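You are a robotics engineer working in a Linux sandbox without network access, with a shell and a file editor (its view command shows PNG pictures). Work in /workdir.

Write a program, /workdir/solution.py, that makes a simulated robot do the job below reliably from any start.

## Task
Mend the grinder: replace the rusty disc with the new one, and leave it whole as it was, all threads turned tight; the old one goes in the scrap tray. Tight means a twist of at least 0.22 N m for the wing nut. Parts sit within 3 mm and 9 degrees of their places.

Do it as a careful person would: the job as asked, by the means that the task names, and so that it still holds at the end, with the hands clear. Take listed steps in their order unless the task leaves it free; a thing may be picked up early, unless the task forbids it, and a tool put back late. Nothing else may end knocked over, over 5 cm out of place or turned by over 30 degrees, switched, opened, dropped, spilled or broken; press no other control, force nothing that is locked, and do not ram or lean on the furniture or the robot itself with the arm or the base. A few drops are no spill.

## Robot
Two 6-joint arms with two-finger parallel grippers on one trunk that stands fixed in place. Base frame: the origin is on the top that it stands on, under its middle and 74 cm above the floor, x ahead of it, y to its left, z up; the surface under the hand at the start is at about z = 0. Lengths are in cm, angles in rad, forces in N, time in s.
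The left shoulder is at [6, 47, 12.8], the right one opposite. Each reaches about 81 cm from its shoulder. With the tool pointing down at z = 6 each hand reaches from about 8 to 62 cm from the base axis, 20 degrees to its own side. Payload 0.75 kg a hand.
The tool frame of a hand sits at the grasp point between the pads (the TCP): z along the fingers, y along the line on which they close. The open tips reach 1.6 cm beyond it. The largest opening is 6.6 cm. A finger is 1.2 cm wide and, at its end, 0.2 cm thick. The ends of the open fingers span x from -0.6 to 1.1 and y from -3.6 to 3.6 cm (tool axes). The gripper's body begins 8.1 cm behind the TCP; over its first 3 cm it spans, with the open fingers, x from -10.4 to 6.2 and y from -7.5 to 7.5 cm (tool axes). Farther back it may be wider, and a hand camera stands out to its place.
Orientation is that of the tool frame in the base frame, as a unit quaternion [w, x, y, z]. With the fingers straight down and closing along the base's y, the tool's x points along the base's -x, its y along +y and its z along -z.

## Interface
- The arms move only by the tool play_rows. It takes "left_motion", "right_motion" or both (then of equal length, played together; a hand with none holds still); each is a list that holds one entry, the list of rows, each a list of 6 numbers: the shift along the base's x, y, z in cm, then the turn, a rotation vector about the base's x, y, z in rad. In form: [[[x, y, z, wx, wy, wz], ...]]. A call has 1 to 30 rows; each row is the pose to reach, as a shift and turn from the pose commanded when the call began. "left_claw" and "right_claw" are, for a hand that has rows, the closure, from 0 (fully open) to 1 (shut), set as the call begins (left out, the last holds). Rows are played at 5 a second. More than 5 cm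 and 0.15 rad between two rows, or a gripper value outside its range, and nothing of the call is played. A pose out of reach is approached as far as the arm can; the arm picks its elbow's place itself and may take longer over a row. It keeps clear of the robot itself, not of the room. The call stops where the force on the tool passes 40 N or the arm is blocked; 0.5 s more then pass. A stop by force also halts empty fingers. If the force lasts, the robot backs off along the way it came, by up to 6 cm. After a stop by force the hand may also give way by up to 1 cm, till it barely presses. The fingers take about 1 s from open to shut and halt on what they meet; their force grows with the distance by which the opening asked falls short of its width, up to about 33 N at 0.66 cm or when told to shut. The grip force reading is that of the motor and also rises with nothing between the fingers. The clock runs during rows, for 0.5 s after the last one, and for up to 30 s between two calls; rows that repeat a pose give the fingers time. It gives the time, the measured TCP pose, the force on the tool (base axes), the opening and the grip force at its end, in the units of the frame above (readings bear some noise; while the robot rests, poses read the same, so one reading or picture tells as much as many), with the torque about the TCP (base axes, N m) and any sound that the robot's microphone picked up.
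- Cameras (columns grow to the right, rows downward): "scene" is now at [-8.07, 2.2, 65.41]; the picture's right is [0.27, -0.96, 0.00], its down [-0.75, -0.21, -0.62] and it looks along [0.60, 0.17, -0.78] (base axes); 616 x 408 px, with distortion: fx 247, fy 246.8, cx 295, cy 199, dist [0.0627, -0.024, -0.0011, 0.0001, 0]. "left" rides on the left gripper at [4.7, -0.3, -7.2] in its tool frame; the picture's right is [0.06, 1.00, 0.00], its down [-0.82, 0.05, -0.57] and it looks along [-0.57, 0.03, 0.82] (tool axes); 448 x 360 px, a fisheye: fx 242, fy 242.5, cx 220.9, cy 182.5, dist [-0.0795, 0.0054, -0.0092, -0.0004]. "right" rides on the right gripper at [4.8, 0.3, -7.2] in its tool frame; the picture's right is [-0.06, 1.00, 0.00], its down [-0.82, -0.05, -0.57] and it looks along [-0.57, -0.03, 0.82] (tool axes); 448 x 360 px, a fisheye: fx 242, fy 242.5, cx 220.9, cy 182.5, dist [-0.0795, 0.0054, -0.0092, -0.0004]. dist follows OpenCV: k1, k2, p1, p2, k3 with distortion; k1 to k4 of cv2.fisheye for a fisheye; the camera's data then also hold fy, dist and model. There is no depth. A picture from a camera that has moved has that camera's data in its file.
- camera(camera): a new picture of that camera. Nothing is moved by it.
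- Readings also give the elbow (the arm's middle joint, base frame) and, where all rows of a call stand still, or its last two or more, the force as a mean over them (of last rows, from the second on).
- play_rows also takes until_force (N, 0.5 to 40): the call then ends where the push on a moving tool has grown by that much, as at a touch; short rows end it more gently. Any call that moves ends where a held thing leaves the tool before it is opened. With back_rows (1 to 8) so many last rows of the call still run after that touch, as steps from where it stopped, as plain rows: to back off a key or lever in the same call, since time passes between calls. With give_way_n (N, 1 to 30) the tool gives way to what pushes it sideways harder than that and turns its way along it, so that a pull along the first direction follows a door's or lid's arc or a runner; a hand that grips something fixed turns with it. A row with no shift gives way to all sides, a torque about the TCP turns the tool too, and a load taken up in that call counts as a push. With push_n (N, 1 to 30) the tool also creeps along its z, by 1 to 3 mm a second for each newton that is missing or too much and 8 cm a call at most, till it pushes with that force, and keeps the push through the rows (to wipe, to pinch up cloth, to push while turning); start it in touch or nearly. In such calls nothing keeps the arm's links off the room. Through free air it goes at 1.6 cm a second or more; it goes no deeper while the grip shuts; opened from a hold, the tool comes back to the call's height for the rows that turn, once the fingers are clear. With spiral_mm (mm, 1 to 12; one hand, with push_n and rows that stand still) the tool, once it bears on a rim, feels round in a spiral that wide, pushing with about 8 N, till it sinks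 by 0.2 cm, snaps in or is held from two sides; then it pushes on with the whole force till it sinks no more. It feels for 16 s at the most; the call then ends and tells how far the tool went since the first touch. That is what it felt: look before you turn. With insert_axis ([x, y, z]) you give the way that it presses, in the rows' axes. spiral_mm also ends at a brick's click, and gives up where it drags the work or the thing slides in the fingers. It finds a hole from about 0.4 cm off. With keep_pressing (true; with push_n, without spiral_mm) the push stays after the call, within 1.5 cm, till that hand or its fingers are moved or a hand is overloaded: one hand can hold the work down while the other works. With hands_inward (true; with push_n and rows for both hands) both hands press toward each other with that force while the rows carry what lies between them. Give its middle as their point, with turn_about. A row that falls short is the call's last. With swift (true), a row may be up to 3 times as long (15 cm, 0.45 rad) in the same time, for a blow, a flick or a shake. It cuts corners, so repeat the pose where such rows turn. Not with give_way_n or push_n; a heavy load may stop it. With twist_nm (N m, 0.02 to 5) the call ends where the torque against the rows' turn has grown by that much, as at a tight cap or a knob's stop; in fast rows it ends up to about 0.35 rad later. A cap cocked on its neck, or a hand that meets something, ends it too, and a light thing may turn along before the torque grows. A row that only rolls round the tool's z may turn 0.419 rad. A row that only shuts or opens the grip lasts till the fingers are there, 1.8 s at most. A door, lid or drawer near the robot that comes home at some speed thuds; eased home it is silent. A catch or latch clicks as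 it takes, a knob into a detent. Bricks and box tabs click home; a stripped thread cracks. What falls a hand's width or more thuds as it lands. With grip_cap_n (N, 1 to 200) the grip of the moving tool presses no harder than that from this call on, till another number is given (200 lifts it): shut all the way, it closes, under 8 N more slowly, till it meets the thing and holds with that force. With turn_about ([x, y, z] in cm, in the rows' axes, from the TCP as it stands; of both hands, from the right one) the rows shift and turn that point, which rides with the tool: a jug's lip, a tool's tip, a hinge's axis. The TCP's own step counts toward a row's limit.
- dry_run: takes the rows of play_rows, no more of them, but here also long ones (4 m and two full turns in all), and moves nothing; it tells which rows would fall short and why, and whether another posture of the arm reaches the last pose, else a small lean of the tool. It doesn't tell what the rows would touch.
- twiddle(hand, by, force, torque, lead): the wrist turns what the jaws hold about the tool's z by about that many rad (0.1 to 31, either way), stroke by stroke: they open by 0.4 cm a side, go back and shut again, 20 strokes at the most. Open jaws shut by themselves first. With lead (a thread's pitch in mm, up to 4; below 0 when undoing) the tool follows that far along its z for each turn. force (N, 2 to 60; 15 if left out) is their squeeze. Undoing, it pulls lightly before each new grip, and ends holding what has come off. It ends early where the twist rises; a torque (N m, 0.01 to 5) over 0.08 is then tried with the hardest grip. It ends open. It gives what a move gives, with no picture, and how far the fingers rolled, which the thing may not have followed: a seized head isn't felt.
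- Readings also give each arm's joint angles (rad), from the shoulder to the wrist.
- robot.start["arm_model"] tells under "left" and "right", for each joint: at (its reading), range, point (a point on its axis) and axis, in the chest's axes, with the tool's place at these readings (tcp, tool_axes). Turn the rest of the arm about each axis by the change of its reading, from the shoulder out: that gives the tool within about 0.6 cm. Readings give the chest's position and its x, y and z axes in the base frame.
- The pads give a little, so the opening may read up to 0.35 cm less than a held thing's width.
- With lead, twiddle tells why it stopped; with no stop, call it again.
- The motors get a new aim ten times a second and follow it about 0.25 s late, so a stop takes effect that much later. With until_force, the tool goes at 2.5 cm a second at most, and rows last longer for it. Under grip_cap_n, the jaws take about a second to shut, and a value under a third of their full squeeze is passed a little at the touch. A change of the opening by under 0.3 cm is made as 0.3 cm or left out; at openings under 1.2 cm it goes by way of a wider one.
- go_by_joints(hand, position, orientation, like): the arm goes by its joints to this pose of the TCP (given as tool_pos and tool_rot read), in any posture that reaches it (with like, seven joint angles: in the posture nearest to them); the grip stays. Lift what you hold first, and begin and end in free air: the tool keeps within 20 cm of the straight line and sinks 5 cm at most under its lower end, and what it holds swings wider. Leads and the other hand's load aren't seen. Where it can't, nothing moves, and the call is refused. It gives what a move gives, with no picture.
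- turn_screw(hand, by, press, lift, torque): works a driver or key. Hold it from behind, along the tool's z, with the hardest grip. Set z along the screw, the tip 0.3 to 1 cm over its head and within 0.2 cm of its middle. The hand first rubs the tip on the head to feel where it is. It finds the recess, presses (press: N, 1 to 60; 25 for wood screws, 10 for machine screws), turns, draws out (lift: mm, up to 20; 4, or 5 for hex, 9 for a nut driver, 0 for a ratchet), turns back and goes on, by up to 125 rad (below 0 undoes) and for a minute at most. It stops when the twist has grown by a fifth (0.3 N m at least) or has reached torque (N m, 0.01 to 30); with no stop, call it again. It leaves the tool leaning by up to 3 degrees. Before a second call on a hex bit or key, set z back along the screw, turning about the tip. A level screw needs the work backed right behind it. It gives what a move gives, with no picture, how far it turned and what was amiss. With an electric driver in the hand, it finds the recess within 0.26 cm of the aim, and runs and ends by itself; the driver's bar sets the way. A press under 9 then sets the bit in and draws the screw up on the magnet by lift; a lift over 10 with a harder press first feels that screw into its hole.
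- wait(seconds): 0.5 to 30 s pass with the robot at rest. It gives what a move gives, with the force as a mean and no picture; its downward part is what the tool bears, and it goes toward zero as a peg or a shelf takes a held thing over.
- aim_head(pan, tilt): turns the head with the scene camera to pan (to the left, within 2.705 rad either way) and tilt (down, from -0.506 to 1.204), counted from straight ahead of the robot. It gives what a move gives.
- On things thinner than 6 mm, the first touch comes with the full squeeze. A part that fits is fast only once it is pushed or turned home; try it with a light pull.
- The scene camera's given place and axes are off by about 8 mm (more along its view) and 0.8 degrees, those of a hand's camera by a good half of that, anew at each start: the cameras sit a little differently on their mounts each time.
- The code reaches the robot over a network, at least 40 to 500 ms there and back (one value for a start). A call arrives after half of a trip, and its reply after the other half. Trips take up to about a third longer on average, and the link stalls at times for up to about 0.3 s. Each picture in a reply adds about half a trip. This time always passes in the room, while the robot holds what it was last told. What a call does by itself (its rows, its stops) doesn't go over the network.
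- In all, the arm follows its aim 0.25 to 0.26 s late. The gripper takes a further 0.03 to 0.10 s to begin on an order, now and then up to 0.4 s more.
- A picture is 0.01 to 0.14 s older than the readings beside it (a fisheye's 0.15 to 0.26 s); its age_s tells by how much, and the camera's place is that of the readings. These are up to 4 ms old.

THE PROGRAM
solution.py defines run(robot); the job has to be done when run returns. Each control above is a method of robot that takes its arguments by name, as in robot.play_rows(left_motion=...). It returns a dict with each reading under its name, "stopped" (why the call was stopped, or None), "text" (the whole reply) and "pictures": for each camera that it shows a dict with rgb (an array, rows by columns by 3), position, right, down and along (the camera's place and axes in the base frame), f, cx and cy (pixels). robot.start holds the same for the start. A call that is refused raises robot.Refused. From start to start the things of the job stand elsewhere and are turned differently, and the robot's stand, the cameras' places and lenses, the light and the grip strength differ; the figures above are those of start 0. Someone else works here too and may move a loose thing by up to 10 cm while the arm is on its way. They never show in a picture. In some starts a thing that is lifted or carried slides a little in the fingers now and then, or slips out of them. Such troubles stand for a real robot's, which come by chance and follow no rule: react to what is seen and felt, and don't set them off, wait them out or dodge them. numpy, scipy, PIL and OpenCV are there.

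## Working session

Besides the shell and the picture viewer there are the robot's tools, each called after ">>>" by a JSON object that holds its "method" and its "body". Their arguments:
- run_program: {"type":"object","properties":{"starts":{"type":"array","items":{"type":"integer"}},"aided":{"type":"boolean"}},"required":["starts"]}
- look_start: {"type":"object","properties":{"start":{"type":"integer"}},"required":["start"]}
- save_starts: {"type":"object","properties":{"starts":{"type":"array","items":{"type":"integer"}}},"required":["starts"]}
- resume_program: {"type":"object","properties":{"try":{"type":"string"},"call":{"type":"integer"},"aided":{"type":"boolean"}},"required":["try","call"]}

Start 0 reads:
time_s: 0.0
left_tool_pos: [26.81, 10.7, 30.64]
left_tool_rot: [-0.004, 0.003, 1.0, 0.006]
left_contact_force: [0.0, 0.1, 0.2]
left_ft_torque: [-0.01, -0.02, -0.03]
left_opening: 6.59
left_finger_force: 0.0
left_joint angles: [1.049, 0.284, 0.0, 0.923, 0.002, 1.951, 1.044]
left_elbow: [13.0, 34.79, 39.91]
right_tool_pos: [26.79, -10.72, 30.63]
right_tool_rot: [-0.004, -0.002, 1.0, -0.007]
right_contact_force: [0.0, -0.2, 0.4]
right_ft_torque: [0.01, 0.0, -0.01]
right_opening: 6.59
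right_finger_force: 0.1
right_joint angles: [1.051, 0.283, 0.0, 0.923, 0.002, 1.951, 1.045]
right_elbow: [12.99, -34.81, 39.91]
chest position: [0.02, -0.01, 12.81]
chest axes: [[1.0, 0.0, 0.0], [0.0, 1.0, 0.0], [0.0, 0.0, 1.0]]
head pan, tilt: [0.271, 0.897]
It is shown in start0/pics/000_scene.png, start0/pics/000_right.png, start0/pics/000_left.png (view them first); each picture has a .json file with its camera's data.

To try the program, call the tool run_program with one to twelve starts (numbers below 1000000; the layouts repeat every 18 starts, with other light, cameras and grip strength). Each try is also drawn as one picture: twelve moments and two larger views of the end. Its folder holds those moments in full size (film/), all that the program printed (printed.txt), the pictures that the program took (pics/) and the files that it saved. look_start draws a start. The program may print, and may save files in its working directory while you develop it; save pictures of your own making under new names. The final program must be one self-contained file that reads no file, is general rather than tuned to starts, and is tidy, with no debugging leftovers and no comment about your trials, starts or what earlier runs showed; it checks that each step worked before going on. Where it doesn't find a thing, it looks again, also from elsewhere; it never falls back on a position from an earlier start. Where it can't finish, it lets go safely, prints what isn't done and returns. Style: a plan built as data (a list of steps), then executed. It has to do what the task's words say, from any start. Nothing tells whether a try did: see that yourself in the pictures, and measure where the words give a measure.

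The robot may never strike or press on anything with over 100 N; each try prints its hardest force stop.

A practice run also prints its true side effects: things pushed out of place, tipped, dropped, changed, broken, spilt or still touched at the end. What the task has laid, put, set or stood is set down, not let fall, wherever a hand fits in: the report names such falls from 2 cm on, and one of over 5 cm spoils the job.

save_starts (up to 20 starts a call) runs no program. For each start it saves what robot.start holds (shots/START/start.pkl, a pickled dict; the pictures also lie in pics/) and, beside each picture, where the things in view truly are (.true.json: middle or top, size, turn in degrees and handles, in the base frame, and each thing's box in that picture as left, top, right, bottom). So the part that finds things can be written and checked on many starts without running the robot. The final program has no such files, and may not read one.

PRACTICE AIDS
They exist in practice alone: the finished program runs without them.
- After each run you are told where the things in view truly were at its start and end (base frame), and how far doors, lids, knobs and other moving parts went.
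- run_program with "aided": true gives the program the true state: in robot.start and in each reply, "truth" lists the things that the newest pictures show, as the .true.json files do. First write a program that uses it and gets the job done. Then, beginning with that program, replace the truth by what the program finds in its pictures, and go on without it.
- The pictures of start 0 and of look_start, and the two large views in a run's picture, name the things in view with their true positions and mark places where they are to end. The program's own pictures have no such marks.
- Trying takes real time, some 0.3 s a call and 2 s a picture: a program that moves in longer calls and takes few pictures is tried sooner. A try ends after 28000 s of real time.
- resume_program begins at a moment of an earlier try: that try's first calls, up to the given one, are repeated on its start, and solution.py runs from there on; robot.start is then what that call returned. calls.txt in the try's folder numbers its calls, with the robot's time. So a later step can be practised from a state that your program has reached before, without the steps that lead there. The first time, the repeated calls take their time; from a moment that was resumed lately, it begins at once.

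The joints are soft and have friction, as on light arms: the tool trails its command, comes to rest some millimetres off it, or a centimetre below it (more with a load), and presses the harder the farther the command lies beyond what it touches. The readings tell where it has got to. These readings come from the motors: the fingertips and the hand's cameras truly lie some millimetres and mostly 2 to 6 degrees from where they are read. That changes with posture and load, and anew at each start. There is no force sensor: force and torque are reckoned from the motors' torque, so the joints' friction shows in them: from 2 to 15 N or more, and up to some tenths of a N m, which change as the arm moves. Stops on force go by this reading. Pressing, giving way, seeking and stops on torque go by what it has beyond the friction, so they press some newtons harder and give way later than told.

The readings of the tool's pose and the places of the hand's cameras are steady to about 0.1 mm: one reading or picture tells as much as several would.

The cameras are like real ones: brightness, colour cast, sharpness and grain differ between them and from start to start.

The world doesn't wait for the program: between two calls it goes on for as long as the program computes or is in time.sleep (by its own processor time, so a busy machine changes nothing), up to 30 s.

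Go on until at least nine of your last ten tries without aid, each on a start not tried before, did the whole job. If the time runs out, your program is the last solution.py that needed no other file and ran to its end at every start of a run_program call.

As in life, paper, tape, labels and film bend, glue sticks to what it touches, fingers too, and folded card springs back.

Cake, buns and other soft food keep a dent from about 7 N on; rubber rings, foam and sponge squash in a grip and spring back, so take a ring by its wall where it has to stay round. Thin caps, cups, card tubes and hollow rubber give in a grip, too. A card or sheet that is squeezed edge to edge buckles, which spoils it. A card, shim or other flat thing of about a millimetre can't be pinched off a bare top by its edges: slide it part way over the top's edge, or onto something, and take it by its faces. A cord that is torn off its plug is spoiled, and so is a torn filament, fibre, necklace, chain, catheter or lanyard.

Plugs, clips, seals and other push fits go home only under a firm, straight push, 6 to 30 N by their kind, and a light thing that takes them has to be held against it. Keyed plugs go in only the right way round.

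```bash
cd /workdir; ls -laR . | head -50; cat start0/pics/*.json; nproc; free -g; python3 -V; pip list 2>/dev/null | head -50
```

```text
.:
total 16
drwxr-xr-x  4 agent agent 4096 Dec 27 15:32 .
drwxr-xr-x 22 root  root  4096 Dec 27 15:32 ..
drwxr-xr-x  2 agent agent 4096 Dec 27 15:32 pics
drwxr-xr-x  3 agent agent 4096 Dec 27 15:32 start0

./pics:
total 8
drwxr-xr-x 2 agent agent 4096 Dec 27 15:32 .
drwxr-xr-x 4 agent agent 4096 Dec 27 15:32 ..

./start0:
total 12
drwxr-xr-x 3 agent agent 4096 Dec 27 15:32 .
drwxr-xr-x 4 agent agent 4096 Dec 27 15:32 ..
drwxr-xr-x 2 agent agent 4096 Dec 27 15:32 pics

./start0/pics:
total 812
drwxr-xr-x 2 agent agent   4096 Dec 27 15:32 .
drwxr-xr-x 3 agent agent   4096 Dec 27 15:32 ..
-rw-r--r-- 1 agent agent    270 Jan  1  1970 000_left.json
-rw-r--r-- 1 agent agent 214809 Jan  1  1970 000_left.png
-rw-r--r-- 1 agent agent    275 Jan  1  1970 000_right.json
-rw-r--r-- 1 agent agent 212218 Jan  1  1970 000_right.png
-rw-r--r-- 1 agent agent    271 Jan  1  1970 000_scene.json
-rw-r--r-- 1 agent agent 380833 Jan  1  1970 000_scene.png
{"position": [22.0, 10.37, 37.74], "right": [-0.0548, 0.9984, 0.0127], "down": [0.822, 0.038, 0.5681], "along": [0.5668, 0.0416, -0.8229], "f": 242.0, "cx": 220.9, "cy": 182.5, "fy": 242.5, "dist": [-0.0795, 0.0054, -0.0092, -0.0004], "model": "fisheye", "age_s": 0.225}{"position": [22.09, -10.33, 37.91], "right": [0.0553, 0.9984, -0.0151], "down": [0.8222, -0.0369, 0.568], "along": [0.5665, -0.0439, -0.8229], "f": 242.0, "cx": 220.9, "cy": 182.5, "fy": 242.5, "dist": [-0.0795, 0.0054, -0.0092, -0.0004], "model": "fisheye", "age_s": 0.208}{"position": [-8.07, 2.2, 65.41], "right": [0.2666, -0.9638, 0.0], "down": [-0.7531, -0.2083, -0.6241], "along": [0.6015, 0.1664, -0.7813], "f": 247.0, "cx": 295.0, "cy":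 199.0, "fy": 246.8, "dist": [0.0627, -0.024, -0.0011, 0.0001, 0], "model": "radial", "age_s": 0.103}2
               total        used        free      shared  buff/cache   available
Mem:               3           0           3           0           0           3
Swap:              0           0           0
Python 3.13.15
```

View /workdir/start0/pics/000_scene.png

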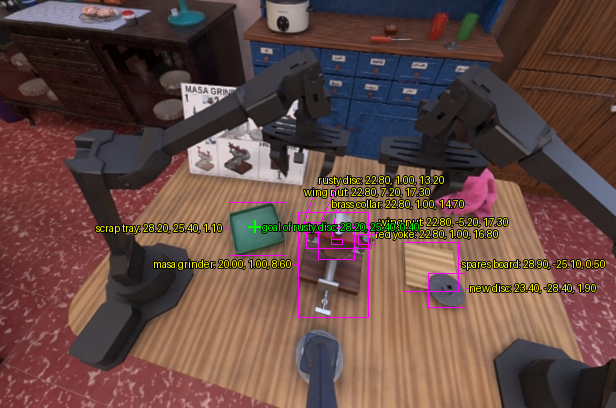

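View /workdir/start0/pics/000_right.png

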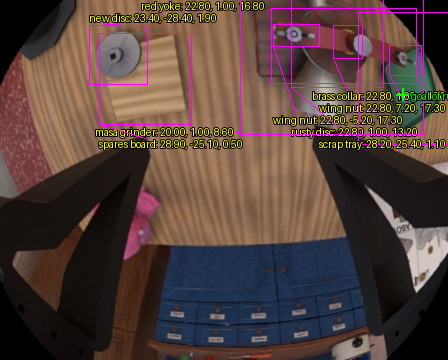

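View /workdir/start0/pics/000_left.png

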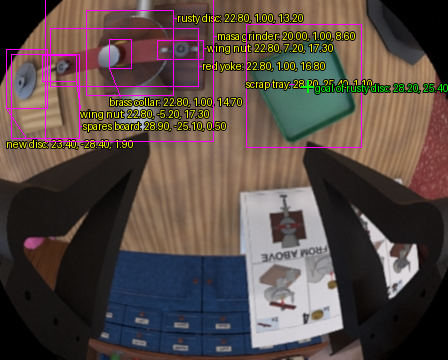

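>>> {"method": "save_starts", "body": {"starts": [0,1,2,3,4,5,6,7,8,9,10,11,12,13,14,15,16,17]}}

```text
shots/0: start.pkl, pics/000_scene.true.json, pics/000_right.true.json, pics/000_left.true.json
shots/1: start.pkl, pics/000_scene.true.json, pics/000_right.true.json, pics/000_left.true.json
shots/2: start.pkl, pics/000_scene.true.json, pics/000_right.true.json, pics/000_left.true.json
shots/3: start.pkl, pics/000_scene.true.json, pics/000_right.true.json, pics/000_left.true.json
shots/4: start.pkl, pics/000_scene.true.json, pics/000_right.true.json, pics/000_left.true.json
shots/5: start.pkl, pics/000_scene.true.json, pics/000_right.true.json, pics/000_left.true.json
shots/6: start.pkl, pics/000_scene.true.json, pics/000_right.true.json, pics/000_left.true.json
shots/7: start.pkl, pics/000_scene.true.json, pics/000_right.true.json, pics/000_left.true.json
shots/8: start.pkl, pics/000_scene.true.json, pics/000_right.true.json, pics/000_left.true.json
shots/9: start.pkl, pics/000_scene.true.json, pics/000_right.true.json, pics/000_left.true.json
shots/10: start.pkl, pics/000_scene.true.json, pics/000_right.true.json, pics/000_left.true.json
shots/11: start.pkl, pics/000_scene.true.json, pics/000_right.true.json, pics/000_left.true.json
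shots/12: start.pkl, pics/000_scene.true.json, pics/000_right.true.json, pics/000_left.true.json
shots/13: start.pkl, pics/000_scene.true.json, pics/000_right.true.json, pics/000_left.true.json
shots/14: start.pkl, pics/000_scene.true.json, pics/000_right.true.json, pics/000_left.true.json
shots/15: start.pkl, pics/000_scene.true.json, pics/000_right.true.json, pics/000_left.true.json
shots/16: start.pkl, pics/000_scene.true.json, pics/000_right.true.json, pics/000_left.true.json
shots/17: start.pkl, pics/000_scene.true.json, pics/000_right.true.json, pics/000_left.true.json
```

>>> {"method": "look_start", "body": {"start": 1}}

```text
time_s: 0.0
left_tool_pos: [26.95, 10.25, 30.72]
left_tool_rot: [-0.004, 0.003, 1.0, 0.006]
left_contact_force: [-0.5, 0.6, -0.6]
left_ft_torque: [-0.01, -0.01, -0.02]
left_opening: 6.61
left_finger_force: 0.0
left_joint angles: [1.052, 0.305, 0.0, 0.888, 0.002, 1.962, 1.047]
left_elbow: [13.28, 34.2, 39.6]
right_tool_pos: [26.31, -11.86, 30.65]
right_tool_rot: [-0.004, -0.003, 1.0, -0.006]
right_contact_force: [-0.2, -0.2, -0.1]
right_ft_torque: [-0.01, -0.04, 0.01]
right_opening: 6.61
right_finger_force: 0.0
right_joint angles: [1.045, 0.23, 0.0, 1.004, 0.002, 1.925, 1.04]
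right_elbow: [12.3, -36.09, 40.69]
chest position: [-0.01, -0.01, 12.8]
chest axes: [[1.0, 0.0, 0.0], [0.0, 1.0, 0.0], [0.0, 0.0, 1.0]]
head pan, tilt: [0.054, 1.051]
pictures: runs/002_start1/pics/000_scene.png, runs/002_start1/pics/000_right.png, runs/002_start1/pics/000_left.png
```

```bash
cd /workdir; cat shots/0/pics/000_scene.true.json; echo; python3 -c "
import pickle
d=pickle.load(open('shots/0/start.pkl','rb'))
for k,v in d.items():
    if k=='pictures':
        for c,p in v.items(): print(c,{a:(b if a!='rgb' else b.shape) for a,b in p.items()})
    else: print(k,repr(v))
"; python3 -c "import cv2,numpy,scipy;print(cv2.__version__,numpy.__version__,scipy.__version__)"; python3 -c "import matplotlib"; python3 -c "import torch"; python3 -c "import sklearn"; which gcc g++ cc
```

```text
{"time_s": 0.0, "things": [{"name": "new disc", "centre": [23.4, -28.4, 1.9], "size": [8.4, 8.4, 2.0], "yaw": 97.0, "tilt": 0, "foot_top_z": [0.9, 2.9], "box": [428, 273, 465, 307]}, {"name": "brass collar", "centre": [22.8, 1.0, 14.7], "size": [2.7, 2.7, 1.0], "yaw": -90.0, "tilt": 0, "foot_top_z": [14.2, 15.2], "box": [331, 239, 342, 244]}, {"name": "red yoke", "centre": [22.8, 1.0, 16.8], "size": [14.8, 2.2, 3.0], "yaw": -90.0, "tilt": 0, "foot_top_z": [15.3, 18.3], "box": [306, 224, 371, 248]}, {"name": "wing nut", "centre": [22.8, 7.2, 17.3], "size": [3.6, 1.4, 2.0], "yaw": -90.0, "tilt": 0, "foot_top_z": [16.3, 18.3], "box": [304, 222, 320, 232]}, {"name": "wing nut", "centre": [22.8, -5.2, 17.3], "size": [3.6, 1.4, 2.0], "yaw": -90.0, "tilt": 0, "foot_top_z": [16.3, 18.3], "box": [358, 234, 375, 244]}, {"name": "rusty disc", "centre": [22.8, 1.0, 13.2], "size": [8.4, 8.4, 2.0], "yaw": -90.0, "tilt": 0, "foot_top_z": [12.2, 14.2], "box": [318, 227, 354, 259]}, {"name": "mill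 scrap", "top": [28.2, 25.4, 0.4], "size": [14.4, 14.4], "yaw": -57.0}, {"name": "masa grinder", "centre": [20.0, 1.0, 8.6], "size": [16.0, 25.1, 17.2], "yaw": -90.0, "tilt": 0, "foot_top_z": [0.0, 17.2], "box": [298, 212, 368, 317]}, {"name": "spares board", "centre": [28.9, -25.1, 0.5], "size": [13.0, 13.0, 0.9], "yaw": -88.0, "tilt": 0, "foot_top_z": [0.0, 0.9], "box": [403, 242, 458, 291]}, {"name": "scrap tray", "centre": [28.2, 25.4, 1.1], "size": [15.0, 15.0, 2.2], "yaw": -57.0, "tilt": 0, "foot_top_z": [0.0, 2.2], "box": [229, 202, 285, 255]}]}
stopped None
text 'time_s: 0.0\nleft_tool_pos: [26.81, 10.7, 30.64]\nleft_tool_rot: [-0.004, 0.003, 1.0, 0.006]\nleft_contact_force: [0.0, 0.1, 0.2]\nleft_ft_torque: [-0.01, -0.02, -0.03]\nleft_opening: 6.59\nleft_finger_force: 0.0\nleft_joint angles: [1.049, 0.284, 0.0, 0.923, 0.002, 1.951, 1.044]\nleft_elbow: [13.0, 34.79, 39.91]\nright_tool_pos: [26.79, -10.72, 30.63]\nright_tool_rot: [-0.004, -0.002, 1.0, -0.007]\nright_contact_force: [0.0, -0.2, 0.4]\nright_ft_torque: [0.01, 0.0, -0.01]\nright_opening: 6.59\nright_finger_force: 0.1\nright_joint angles: [1.051, 0.283, 0.0, 0.923, 0.002, 1.951, 1.045]\nright_elbow: [12.99, -34.81, 39.91]\nchest position: [0.02, -0.01, 12.81]\nchest axes: [[1.0, 0.0, 0.0], [0.0, 1.0, 0.0], [0.0, 0.0, 1.0]]\nhead pan, tilt: [0.271, 0.897]'
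time_s 0.0
left_tool_pos [26.81, 10.7, 30.64]
left_tool_rot [-0.004, 0.003, 1.0, 0.006]
left_contact_force [0.0, 0.1, 0.2]
left_ft_torque [-0.01, -0.02, -0.03]
left_opening 6.59
left_finger_force 0.0
left_joint angles [1.049, 0.284, 0.0, 0.923, 0.002, 1.951, 1.044]
left_elbow [13.0, 34.79, 39.91]
right_tool_pos [26.79, -10.72, 30.63]
right_tool_rot [-0.004, -0.002, 1.0, -0.007]
right_contact_force [0.0, -0.2, 0.4]
right_ft_torque [0.01, 0.0, -0.01]
right_opening 6.59
right_finger_force 0.1
right_joint angles [1.051, 0.283, 0.0, 0.923, 0.002, 1.951, 1.045]
right_elbow [12.99, -34.81, 39.91]
chest position [0.02, -0.01, 12.81]
chest axes [[1.0, 0.0, 0.0], [0.0, 1.0, 0.0], [0.0, 0.0, 1.0]]
head pan, tilt [0.271, 0.897]
scene {'position': array([-8.07,  2.2 , 65.41]), 'right': array([ 0.2666, -0.9638,  0.    ]), 'down': array([-0.7531, -0.2083, -0.6241]), 'along': array([ 0.6015,  0.1664, -0.7813]), 'f': 247.0, 'cx': 295.0, 'cy': 199.0, 'fy': 246.8, 'dist': array([ 0.0627, -0.024 , -0.0011,  0.0001,  0.    ]), 'model': 'radial', 'age_s': 0.103, 'rgb': (408, 616, 3)}
right {'position': array([ 22.09, -10.33,  37.91]), 'right': array([ 0.0553,  0.9984, -0.0151]), 'down': array([ 0.8222, -0.0369,  0.568 ]), 'along': array([ 0.5665, -0.0439, -0.8229]), 'f': 242.0, 'cx': 220.9, 'cy': 182.5, 'fy': 242.5, 'dist': array([-0.0795,  0.0054, -0.0092, -0.0004]), 'model': 'fisheye', 'age_s': 0.208, 'rgb': (360, 448, 3)}
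left {'position': array([22.  , 10.37, 37.74]), 'right': array([-0.0548,  0.9984,  0.0127]), 'down': array([0.822 , 0.038 , 0.5681]), 'along': array([ 0.5668,  0.0416, -0.8229]), 'f': 242.0, 'cx': 220.9, 'cy': 182.5, 'fy': 242.5, 'dist': array([-0.0795,  0.0054, -0.0092, -0.0004]), 'model': 'fisheye', 'age_s': 0.225, 'rgb': (360, 448, 3)}
arm_model {'left': {'at': [1.04947, 0.28397, 0.0, 0.92293, 0.00227, 1.95093, 1.04441], 'range': [[-3.05433, 3.05433], [-1.81514, 1.22173], [0.0, 0.0], [0.03491, 3.10669], [-3.05433, 3.05433], [-1.8326, 2.19911], [-3.05433, 3.05433]], 'point': [[6.0, 47.0, -4.8], [6.0, 47.0, 0.0], [6.0, 47.0, 0.0], [13.03, 34.75, 27.13], [22.34, 18.55, 34.25], [26.99, 10.44, 37.81], [26.89, 10.58, 27.34]], 'axis': [[0.0, 0.0, -1.0], [0.8672, 0.498, 0.0], [0.0, 0.0, 0.0], [0.8672, 0.498, 0.0], [-0.4654, 0.8104, -0.356], [0.8676, 0.4973, -0.0022], [0.0099, -0.013, 0.9999]], 'slides': [False, False, False, False, False, False, False], 'tcp': [26.8, 10.7, 17.84], 'tool_axes': [[-0.9999, 0.0052, 0.0092], [0.0053, 0.9999, 0.0129], [-0.0091, 0.0129, -0.9999]]}, 'right': {'at': [1.05016, 0.28344, 0.0, 0.92398, 0.0014, 1.9511, 1.04563], 'range': [[-3.05433, 3.05433], [-1.81514, 1.22173], [0.0, 0.0], [0.03491, 3.10669], [-3.05433, 3.05433], [-1.8326, 2.19911], [-3.05433, 3.05433]], 'point': [[6.0, -47.0, -4.8], [6.0, -47.0, 0.0], [6.0, -47.0, 0.0], [13.02, -34.76, 27.14], [22.32, -18.54, 34.25], [26.97, -10.44, 37.8], [26.87, -10.58, 27.33]], 'axis': [[0.0, 0.0, 1.0], [-0.8675, 0.4975, 0.0], [0.0, 0.0, 0.0], [-0.8675, 0.4975, 0.0], [0.465, 0.8108, 0.3554], [-0.8677, 0.4971, 0.0014], [-0.0096, -0.0141, -0.9999]], 'slides': [False, False, False, False, False, False, False], 'tcp': [26.79, -10.72, 17.83], 'tool_axes': [[-1.0, -0.0042, 0.0089], [-0.0043, 0.9999, -0.014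], [-0.0088, -0.0141, -0.9999]]}}
4.12.0 2.3.5 1.16.1Traceback (most recent call last):
  File "<string>", line 1, in <module>
    import matplotlib
ModuleNotFoundError: No module named 'matplotlib'
Traceback (most recent call last):
  File "<string>", line 1, in <module>
    import torch
ModuleNotFoundError: No module named 'torch'
Traceback (most recent call last):
  File "<string>", line 1, in <module>
    import sklearn
ModuleNotFoundError: No module named 'sklearn'
which: no gcc in (/usr/local/sbin:/usr/local/bin:/usr/sbin:/usr/bin:/sbin:/bin)
which: no g++ in (/usr/local/sbin:/usr/local/bin:/usr/sbin:/usr/bin:/sbin:/bin)
which: no cc in (/usr/local/sbin:/usr/local/bin:/usr/sbin:/usr/bin:/sbin:/bin)
```

View /workdir/runs/002_start1/pics/000_scene.png

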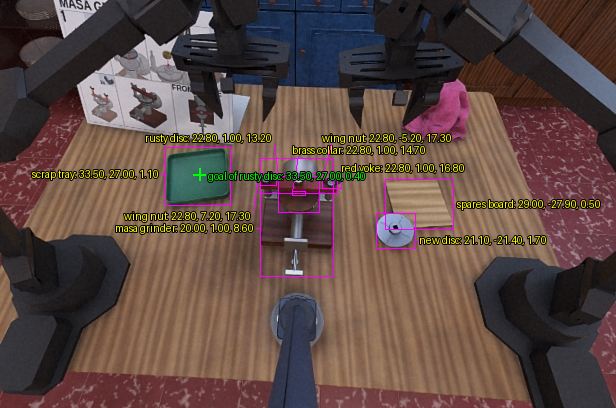

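```bash
cd /workdir; mkdir -p tools view; python3 -c "
import json,pickle
for s in range(18):
    t=json.load(open(f'shots/{s}/pics/000_scene.true.json'))
    d=pickle.load(open(f'shots/{s}/start.pkl','rb'))
    print(s,d['head pan, tilt'],d['left_tool_pos'],d['right_tool_pos'])
    print('   '+' | '.join(f\"{x['name'][:9]} {x.get('centre',x.get('top'))} {x['yaw']:.0f} {x.get('tilt','')}\" for x in t['things'] if x['name'] not in ('mill scrap',)))
"
python3 -c "
import json
for s in range(18):
    t=json.load(open(f'shots/{s}/pics/000_scene.true.json'))
    print(s,[(x['name'][:5],x['size']) for x in t['things']])
"
python3 -c "
import pickle,cv2,numpy as np
ims=[pickle.load(open(f'shots/{s}/start.pkl','rb'))['pictures']['scene']['rgb'] for s in range(18)]
for k in range(2):
    m=np.vstack([np.hstack(ims[k*9+3*i:k*9+3*i+3]) for i in range(3)])
    cv2.imwrite(f'view/scenes{k}.png',m[...,::-1])
"
```

```text
0 [0.271, 0.897] [26.81, 10.7, 30.64] [26.79, -10.72, 30.63]
   new disc [23.4, -28.4, 1.9] 97 0 | brass col [22.8, 1.0, 14.7] -90 0 | red yoke [22.8, 1.0, 16.8] -90 0 | wing nut [22.8, 7.2, 17.3] -90 0 | wing nut [22.8, -5.2, 17.3] -90 0 | rusty dis [22.8, 1.0, 13.2] -90 0 | masa grin [20.0, 1.0, 8.6] -90 0 | spares bo [28.9, -25.1, 0.5] -88 0 | scrap tra [28.2, 25.4, 1.1] -57 0
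1 [0.054, 1.051] [26.95, 10.25, 30.72] [26.31, -11.86, 30.65]
   new disc [21.1, -21.4, 1.7] -79 10 | brass col [22.8, 1.0, 14.7] -90 0 | red yoke [22.8, 1.0, 16.8] -90 0 | wing nut [22.8, 7.2, 17.3] -90 0 | wing nut [22.8, -5.2, 17.3] -90 0 | rusty dis [22.8, 1.0, 13.2] -90 0 | masa grin [20.0, 1.0, 8.6] -90 0 | spares bo [29.0, -27.9, 0.5] -83 0 | scrap tra [33.5, 27.0, 1.1] -77 0
2 [0.044, 0.995] [26.64, 11.15, 30.67] [27.32, -9.32, 30.62]
   new disc [28.3, -20.7, 1.9] 169 0 | brass col [22.8, 1.0, 14.7] -90 0 | red yoke [22.8, 1.0, 16.8] -90 0 | wing nut [22.8, 7.2, 17.3] -90 0 | wing nut [22.8, -5.2, 17.3] -90 0 | rusty dis [22.8, 1.0, 13.2] -90 0 | masa grin [20.0, 1.0, 8.6] -90 0 | spares bo [34.8, -21.2, 0.5] -104 0 | scrap tra [36.0, 30.2, 1.1] -55 0
3 [0.079, 1.1] [26.05, 12.48, 30.66] [26.15, -12.34, 30.71]
   new disc [18.9, -29.7, 1.7] -59 9 | brass col [22.8, 1.0, 14.7] -90 0 | red yoke [22.8, 1.0, 16.8] -90 0 | wing nut [22.8, 7.2, 17.3] -90 0 | wing nut [22.8, -5.2, 17.3] -90 0 | rusty dis [22.8, 1.0, 13.2] -90 0 | masa grin [20.0, 1.0, 8.6] -90 0 | spares bo [27.0, -26.5, 0.5] -89 0 | scrap tra [26.4, 34.2, 1.1] -123 0
4 [0.117, 1.038] [26.59, 11.28, 30.66] [27.83, -7.89, 30.6]
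   new disc [35.2, -21.0, 1.7] 50 10 | brass col [22.8, 1.0, 14.7] -90 0 | red yoke [22.8, 1.0, 16.8] -90 0 | wing nut [22.8, 7.2, 17.3] -90 0 | wing nut [22.8, -5.2, 17.3] -90 0 | rusty dis [22.8, 1.0, 13.2] -90 0 | masa grin [20.0, 1.0, 8.6] -90 0 | scrap tra [24.5, 24.3, 1.1] -104 0 | spares bo [31.5, -28.1, 0.5] -98 0 | masa grin [53.9, 37.3, 13.3] -102 0
5 [-0.012, 1.056] [26.48, 11.55, 30.64] [26.8, -10.79, 30.67]
   new disc [22.7, -28.0, 1.9] 30 12 | brass col [22.8, 1.0, 14.7] -90 0 | red yoke [22.8, 1.0, 16.8] -90 0 | wing nut [22.8, 7.2, 17.3] -90 0 | wing nut [22.8, -5.2, 17.3] -90 0 | rusty dis [22.8, 1.0, 13.2] -90 0 | masa grin [20.0, 1.0, 8.6] -90 0 | spares bo [29.6, -26.2, 0.5] -92 0 | scrap tra [27.9, 32.6, 1.1] -95 0
6 [-0.147, 1.056] [30.77, 17.42, 30.66] [26.89, -10.45, 30.67]
   new disc [21.1, -28.4, 1.8] 31 11 | brass col [22.8, 1.0, 14.7] -90 0 | red yoke [22.8, 1.0, 16.8] -90 0 | wing nut [22.8, 7.2, 17.3] -90 0 | wing nut [22.8, -5.2, 17.3] -90 0 | rusty dis [22.8, 1.0, 13.2] -90 0 | masa grin [20.0, 1.0, 8.6] -90 0 | scrap tra [25.9, 25.3, 1.1] -101 0 | spares bo [27.0, -20.9, 0.5] -81 0 | masa grin [57.1, 39.6, 13.3] -92 0
7 [-0.222, 1.134] [27.67, 8.21, 30.6] [27.08, -9.98, 30.6]
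   new disc [33.4, -32.1, 1.0] -132 0 | brass col [22.8, 1.0, 14.7] -90 0 | red yoke [22.8, 1.0, 16.8] -90 0 | wing nut [22.8, 7.2, 17.3] -90 0 | wing nut [22.8, -5.2, 17.3] -90 0 | rusty dis [22.8, 1.0, 13.2] -90 0 | masa grin [20.0, 1.0, 8.6] -90 0 | spares bo [26.4, -18.9, 0.5] -116 0 | scrap tra [25.5, 23.8, 1.1] -78 0 | masa grin [52.7, 39.4, 13.3] -91 0
8 [0.082, 1.03] [27.37, 9.17, 30.66] [26.13, -12.34, 33.08]
   new disc [29.4, -32.4, 1.9] 79 0 | brass col [22.8, 1.0, 14.7] -90 0 | red yoke [22.8, 1.0, 16.8] -90 0 | wing nut [22.8, 7.2, 17.3] -90 0 | wing nut [22.8, -5.2, 17.3] -90 0 | rusty dis [22.8, 1.0, 13.2] -90 0 | masa grin [20.0, 1.0, 8.6] -90 0 | spares bo [31.3, -24.7, 0.5] -67 0 | scrap tra [26.4, 29.6, 1.1] -69 0 | masa grin [53.0, 37.7, 13.3] -97 0
9 [0.087, 1.038] [26.82, 10.74, 30.68] [26.78, -10.76, 30.64]
   new disc [35.0, -28.9, 1.9] -103 0 | brass col [22.8, 1.0, 14.7] -90 0 | red yoke [22.8, 1.0, 16.8] -90 0 | wing nut [22.8, 7.2, 17.3] -90 0 | wing nut [22.8, -5.2, 17.3] -90 0 | rusty dis [22.8, 1.0, 13.2] -90 0 | masa grin [20.0, 1.0, 8.6] -90 0 | spares bo [29.2, -23.2, 0.5] -94 0 | scrap tra [27.2, 32.2, 1.1] -82 0 | masa grin [53.8, 39.6, 13.3] -93 0
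10 [-0.079, 0.967] [30.73, 17.44, 30.65] [26.61, -11.07, 30.68]
   new disc [31.2, -28.2, 1.9] 124 0 | brass col [22.8, 1.0, 14.7] -90 0 | red yoke [22.8, 1.0, 16.8] -90 0 | wing nut [22.8, 7.2, 17.3] -90 0 | wing nut [22.8, -5.2, 17.3] -90 0 | rusty dis [22.8, 1.0, 13.2] -90 0 | masa grin [20.0, 1.0, 8.6] -90 0 | spares bo [30.5, -21.4, 0.5] -107 0 | scrap tra [25.3, 29.1, 1.1] -120 0 | masa grin [52.5, 39.6, 13.3] -80 0
11 [0.01, 1.058] [26.98, 10.29, 30.66] [26.89, -10.76, 32.83]
   new disc [30.7, -32.4, 1.8] 4 11 | brass col [22.8, 1.0, 14.7] -90 0 | red yoke [22.8, 1.0, 16.8] -90 0 | wing nut [22.8, 7.2, 17.3] -90 0 | wing nut [22.8, -5.2, 17.3] -90 0 | rusty dis [22.8, 1.0, 13.2] -90 0 | masa grin [20.0, 1.0, 8.6] -90 0 | scrap tra [25.0, 25.6, 1.1] -97 0 | spares bo [25.1, -26.1, 0.5] -78 0 | masa grin [52.9, 38.5, 13.3] -106 0
12 [0.031, 1.035] [26.63, 11.19, 30.64] [26.46, -11.57, 30.68]
   new disc [34.6, -30.8, 1.9] 107 0 | brass col [22.8, 1.0, 14.7] -90 0 | red yoke [22.8, 1.0, 16.8] -90 0 | wing nut [22.8, 7.2, 17.3] -90 0 | wing nut [22.8, -5.2, 17.3] -90 0 | rusty dis [22.8, 1.0, 13.2] -90 0 | masa grin [20.0, 1.0, 8.6] -90 0 | spares bo [33.4, -26.0, 0.5] -119 0 | scrap tra [27.3, 31.2, 1.1] -106 0
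13 [0.443, 1.066] [25.95, 12.63, 30.68] [26.89, -10.46, 30.63]
   new disc [20.4, -18.3, 1.0] 154 0 | brass col [22.8, 1.0, 14.7] -90 0 | red yoke [22.8, 1.0, 16.8] -90 0 | wing nut [22.8, 7.2, 17.3] -90 0 | wing nut [22.8, -5.2, 17.3] -90 0 | rusty dis [22.8, 1.0, 13.2] -90 0 | masa grin [20.0, 1.0, 8.6] -90 0 | spares bo [34.2, -20.4, 0.5] -67 0 | scrap tra [25.6, 31.2, 1.1] -104 0 | masa grin [53.0, 37.6, 13.3] -105 0
14 [0.244, 1.077] [29.25, 19.91, 30.69] [27.98, -7.33, 30.64]
   new disc [23.6, -18.7, 1.9] 42 0 | brass col [22.8, 1.0, 14.7] -90 0 | red yoke [22.8, 1.0, 16.8] -90 0 | wing nut [22.8, 7.2, 17.3] -90 0 | wing nut [22.8, -5.2, 17.3] -90 0 | rusty dis [22.8, 1.0, 13.2] -90 0 | masa grin [20.0, 1.0, 8.6] -90 0 | spares bo [30.1, -20.2, 0.5] -80 0 | scrap tra [28.5, 34.0, 1.1] -114 0 | masa grin [55.8, 38.8, 13.3] -94 0
15 [-0.035, 0.88] [26.3, 11.97, 30.66] [27.03, -10.06, 30.63]
   new disc [28.3, -18.9, 1.9] -30 0 | brass col [22.8, 1.0, 14.7] -90 0 | red yoke [22.8, 1.0, 16.8] -90 0 | wing nut [22.8, 7.2, 17.3] -90 0 | wing nut [22.8, -5.2, 17.3] -90 0 | rusty dis [22.8, 1.0, 13.2] -90 0 | masa grin [20.0, 1.0, 8.6] -90 0 | spares bo [30.6, -24.4, 0.5] -66 0 | scrap tra [26.7, 28.7, 1.1] -83 0 | masa grin [53.3, 39.2, 13.3] -75 0
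16 [-0.105, 1.068] [26.86, 10.49, 30.64] [30.46, -17.87, 30.71]
0 [('new d', [8.4, 8.4, 2.0]), ('brass', [2.7, 2.7, 1.0]), ('red y', [14.8, 2.2, 3.0]), ('wing ', [3.6, 1.4, 2.0]), ('wing ', [3.6, 1.4, 2.0]), ('rusty', [8.4, 8.4, 2.0]), ('mill ', [14.4, 14.4]), ('masa ', [16.0, 25.1, 17.2]), ('spare', [13.0, 13.0, 0.9]), ('scrap', [15.0, 15.0, 2.2])]
1 [('new d', [8.4, 8.4, 2.0]), ('brass', [2.7, 2.7, 1.0]), ('red y', [14.8, 2.2, 3.0]), ('wing ', [3.6, 1.4, 2.0]), ('wing ', [3.6, 1.4, 2.0]), ('rusty', [8.4, 8.4, 2.0]), ('mill ', [14.4, 14.4]), ('masa ', [16.0, 25.1, 17.2]), ('spare', [13.0, 13.0, 0.9]), ('scrap', [15.0, 15.0, 2.2])]
2 [('new d', [8.4, 8.4, 2.0]), ('brass', [2.7, 2.7, 1.0]), ('red y', [14.8, 2.2, 3.0]), ('wing ', [3.6, 1.4, 2.0]), ('wing ', [3.6, 1.4, 2.0]), ('rusty', [8.4, 8.4, 2.0]), ('mill ', [14.4, 14.4]), ('masa ', [16.0, 25.1, 17.2]), ('spare', [13.0, 13.0, 0.9]), ('scrap', [15.0, 15.0, 2.2])]
3 [('new d', [8.4, 8.4, 2.0]), ('brass', [2.7, 2.7, 1.0]), ('red y', [14.8, 2.2, 3.0]), ('wing ', [3.6, 1.4, 2.0]), ('wing ', [3.6, 1.4, 2.0]), ('rusty', [8.4, 8.4, 2.0]), ('mill ', [14.4, 14.4]), ('masa ', [16.0, 25.1, 17.2]), ('spare', [13.0, 13.0, 0.9]), ('scrap', [15.0, 15.0, 2.2])]
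4 [('new d', [8.4, 8.4, 2.0]), ('brass', [2.7, 2.7, 1.0]), ('red y', [14.8, 2.2, 3.0]), ('wing ', [3.6, 1.4, 2.0]), ('wing ', [3.6, 1.4, 2.0]), ('rusty', [8.4, 8.4, 2.0]), ('mill ', [14.4, 14.4]), ('masa ', [16.0, 25.1, 17.2]), ('scrap', [15.0, 15.0, 2.2]), ('spare', [13.0, 13.0, 0.9]), ('masa ', [42.0, 19.3, 26.5])]
5 [('new d', [8.4, 8.4, 2.0]), ('brass', [2.7, 2.7, 1.0]), ('red y', [14.8, 2.2, 3.0]), ('wing ', [3.6, 1.4, 2.0]), ('wing ', [3.6, 1.4, 2.0]), ('rusty', [8.4, 8.4, 2.0]), ('mill ', [14.4, 14.4]), ('masa ', [16.0, 25.1, 17.2]), ('spare', [13.0, 13.0, 0.9]), ('scrap', [15.0, 15.0, 2.2])]
6 [('new d', [8.4, 8.4, 2.0]), ('brass', [2.7, 2.7, 1.0]), ('red y', [14.8, 2.2, 3.0]), ('wing ', [3.6, 1.4, 2.0]), ('wing ', [3.6, 1.4, 2.0]), ('rusty', [8.4, 8.4, 2.0]), ('mill ', [14.4, 14.4]), ('masa ', [16.0, 25.1, 17.2]), ('scrap', [15.0, 15.0, 2.2]), ('spare', [13.0, 13.0, 0.9]), ('masa ', [42.0, 19.3, 26.5])]
7 [('new d', [8.4, 8.4, 2.0]), ('brass', [2.7, 2.7, 1.0]), ('red y', [14.8, 2.2, 3.0]), ('wing ', [3.6, 1.4, 2.0]), ('wing ', [3.6, 1.4, 2.0]), ('rusty', [8.4, 8.4, 2.0]), ('mill ', [14.4, 14.4]), ('masa ', [16.0, 25.1, 17.2]), ('spare', [13.0, 13.0, 0.9]), ('scrap', [15.0, 15.0, 2.2]), ('masa ', [42.0, 19.3, 26.5])]
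8 [('new d', [8.4, 8.4, 2.0]), ('brass', [2.7, 2.7, 1.0]), ('red y', [14.8, 2.2, 3.0]), ('wing ', [3.6, 1.4, 2.0]), ('wing ', [3.6, 1.4, 2.0]), ('rusty', [8.4, 8.4, 2.0]), ('mill ', [14.4, 14.4]), ('masa ', [16.0, 25.1, 17.2]), ('spare', [13.0, 13.0, 0.9]), ('scrap', [15.0, 15.0, 2.2]), ('masa ', [42.0, 19.3, 26.5])]
9 [('new d', [8.4, 8.4, 2.0]), ('brass', [2.7, 2.7, 1.0]), ('red y', [14.8, 2.2, 3.0]), ('wing ', [3.6, 1.4, 2.0]), ('wing ', [3.6, 1.4, 2.0]), ('rusty', [8.4, 8.4, 2.0]), ('mill ', [14.4, 14.4]), ('masa ', [16.0, 25.1, 17.2]), ('spare', [13.0, 13.0, 0.9]), ('scrap', [15.0, 15.0, 2.2]), ('masa ', [42.0, 19.3, 26.5])]
10 [('new d', [8.4, 8.4, 2.0]), ('brass', [2.7, 2.7, 1.0]), ('red y', [14.8, 2.2, 3.0]), ('wing ', [3.6, 1.4, 2.0]), ('wing ', [3.6, 1.4, 2.0]), ('rusty', [8.4, 8.4, 2.0]), ('mill ', [14.4, 14.4]), ('masa ', [16.0, 25.1, 17.2]), ('spare', [13.0, 13.0, 0.9]), ('scrap', [15.0, 15.0, 2.2]), ('masa ', [42.0, 19.3, 26.5])]
11 [('new d', [8.4, 8.4, 2.0]), ('brass', [2.7, 2.7, 1.0]), ('red y', [14.8, 2.2, 3.0]), ('wing ', [3.6, 1.4, 2.0]), ('wing ', [3.6, 1.4, 2.0]), ('rusty', [8.4, 8.4, 2.0]), ('mill ', [14.4, 14.4]), ('masa ', [16.0, 25.1, 17.2]), ('scrap', [15.0, 15.0, 2.2]), ('spare', [13.0, 13.0, 0.9]), ('masa ', [42.0, 19.3, 26.5])]
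12 [('new d', [8.4, 8.4, 2.0]), ('brass', [2.7, 2.7, 1.0]), ('red y', [14.8, 2.2, 3.0]), ('wing ', [3.6, 1.4, 2.0]), ('wing ', [3.6, 1.4, 2.0]), ('rusty', [8.4, 8.4, 2.0]), ('mill ', [14.4, 14.4]), ('masa ', [16.0, 25.1, 17.2]), ('spare', [13.0, 13.0, 0.9]), ('scrap', [15.0, 15.0, 2.2])]
13 [('new d', [8.4, 8.4, 2.0]), ('brass', [2.7, 2.7, 1.0]), ('red y', [14.8, 2.2, 3.0]), ('wing ', [3.6, 1.4, 2.0]), ('wing ', [3.6, 1.4, 2.0]), ('rusty', [8.4, 8.4, 2.0]), ('mill ', [14.4, 14.4]), ('masa ', [16.0, 25.1, 17.2]), ('spare', [13.0, 13.0, 0.9]), ('scrap', [15.0, 15.0, 2.2]), ('masa ', [42.0, 19.3, 26.5])]
14 [('new d', [8.4, 8.4, 2.0]), ('brass', [2.7, 2.7, 1.0]), ('red y', [14.8, 2.2, 3.0]), ('wing ', [3.6, 1.4, 2.0]), ('wing ', [3.6, 1.4, 2.0]), ('rusty', [8.4, 8.4, 2.0]), ('mill ', [14.4, 14.4]), ('masa ', [16.0, 25.1, 17.2]), ('spare', [13.0, 13.0, 0.9]), ('scrap', [15.0, 15.0, 2.2]), ('masa ', [42.0, 19.3, 26.5])]
15 [('new d', [8.4, 8.4, 2.0]), ('brass', [2.7, 2.7, 1.0]), ('red y', [14.8, 2.2, 3.0]), ('wing ', [3.6, 1.4, 2.0]), ('wing ', [3.6, 1.4, 2.0]), ('rusty', [8.4, 8.4, 2.0]), ('mill ', [14.4, 14.4]), ('masa ', [16.0, 25.1, 17.2]), ('spare', [13.0, 13.0, 0.9]), ('scrap', [15.0, 15.0, 2.2]), ('masa ', [42.0, 19.3, 26.5])]Traceback (most recent call last):
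  File "<string>", line 7, in <module>
    print('   '+' | '.join(f"{x['name'][:9]} {x.get('centre',x.get('top'))} {x['yaw']:.0f} {x.get('tilt','')}" for x in t['things'] if x['name'] not in ('mill scrap',)))
                ~~~~~~~~~~^^^^^^^^^^^^^^^^^^^^^^^^^^^^^^^^^^^^^^^^^^^^^^^^^^^^^^^^^^^^^^^^^^^^^^^^^^^^^^^^^^^^^^^^^^^^^^^^^^^^^^^^^^^^^^^^^^^^^^^^^^^^^^^^^^^^^^^^^^^^^^
  File "<string>", line 7, in <genexpr>
    print('   '+' | '.join(f"{x['name'][:9]} {x.get('centre',x.get('top'))} {x['yaw']:.0f} {x.get('tilt','')}" for x in t['things'] if x['name'] not in ('mill scrap',)))
                                                                             ~^^^^^^^
KeyError: 'yaw'
Traceback (most recent call last):
  File "<string>", line 5, in <module>
    print(s,[(x['name'][:5],x['size']) for x in t['things']])
                            ~^^^^^^^^
KeyError: 'size'
```

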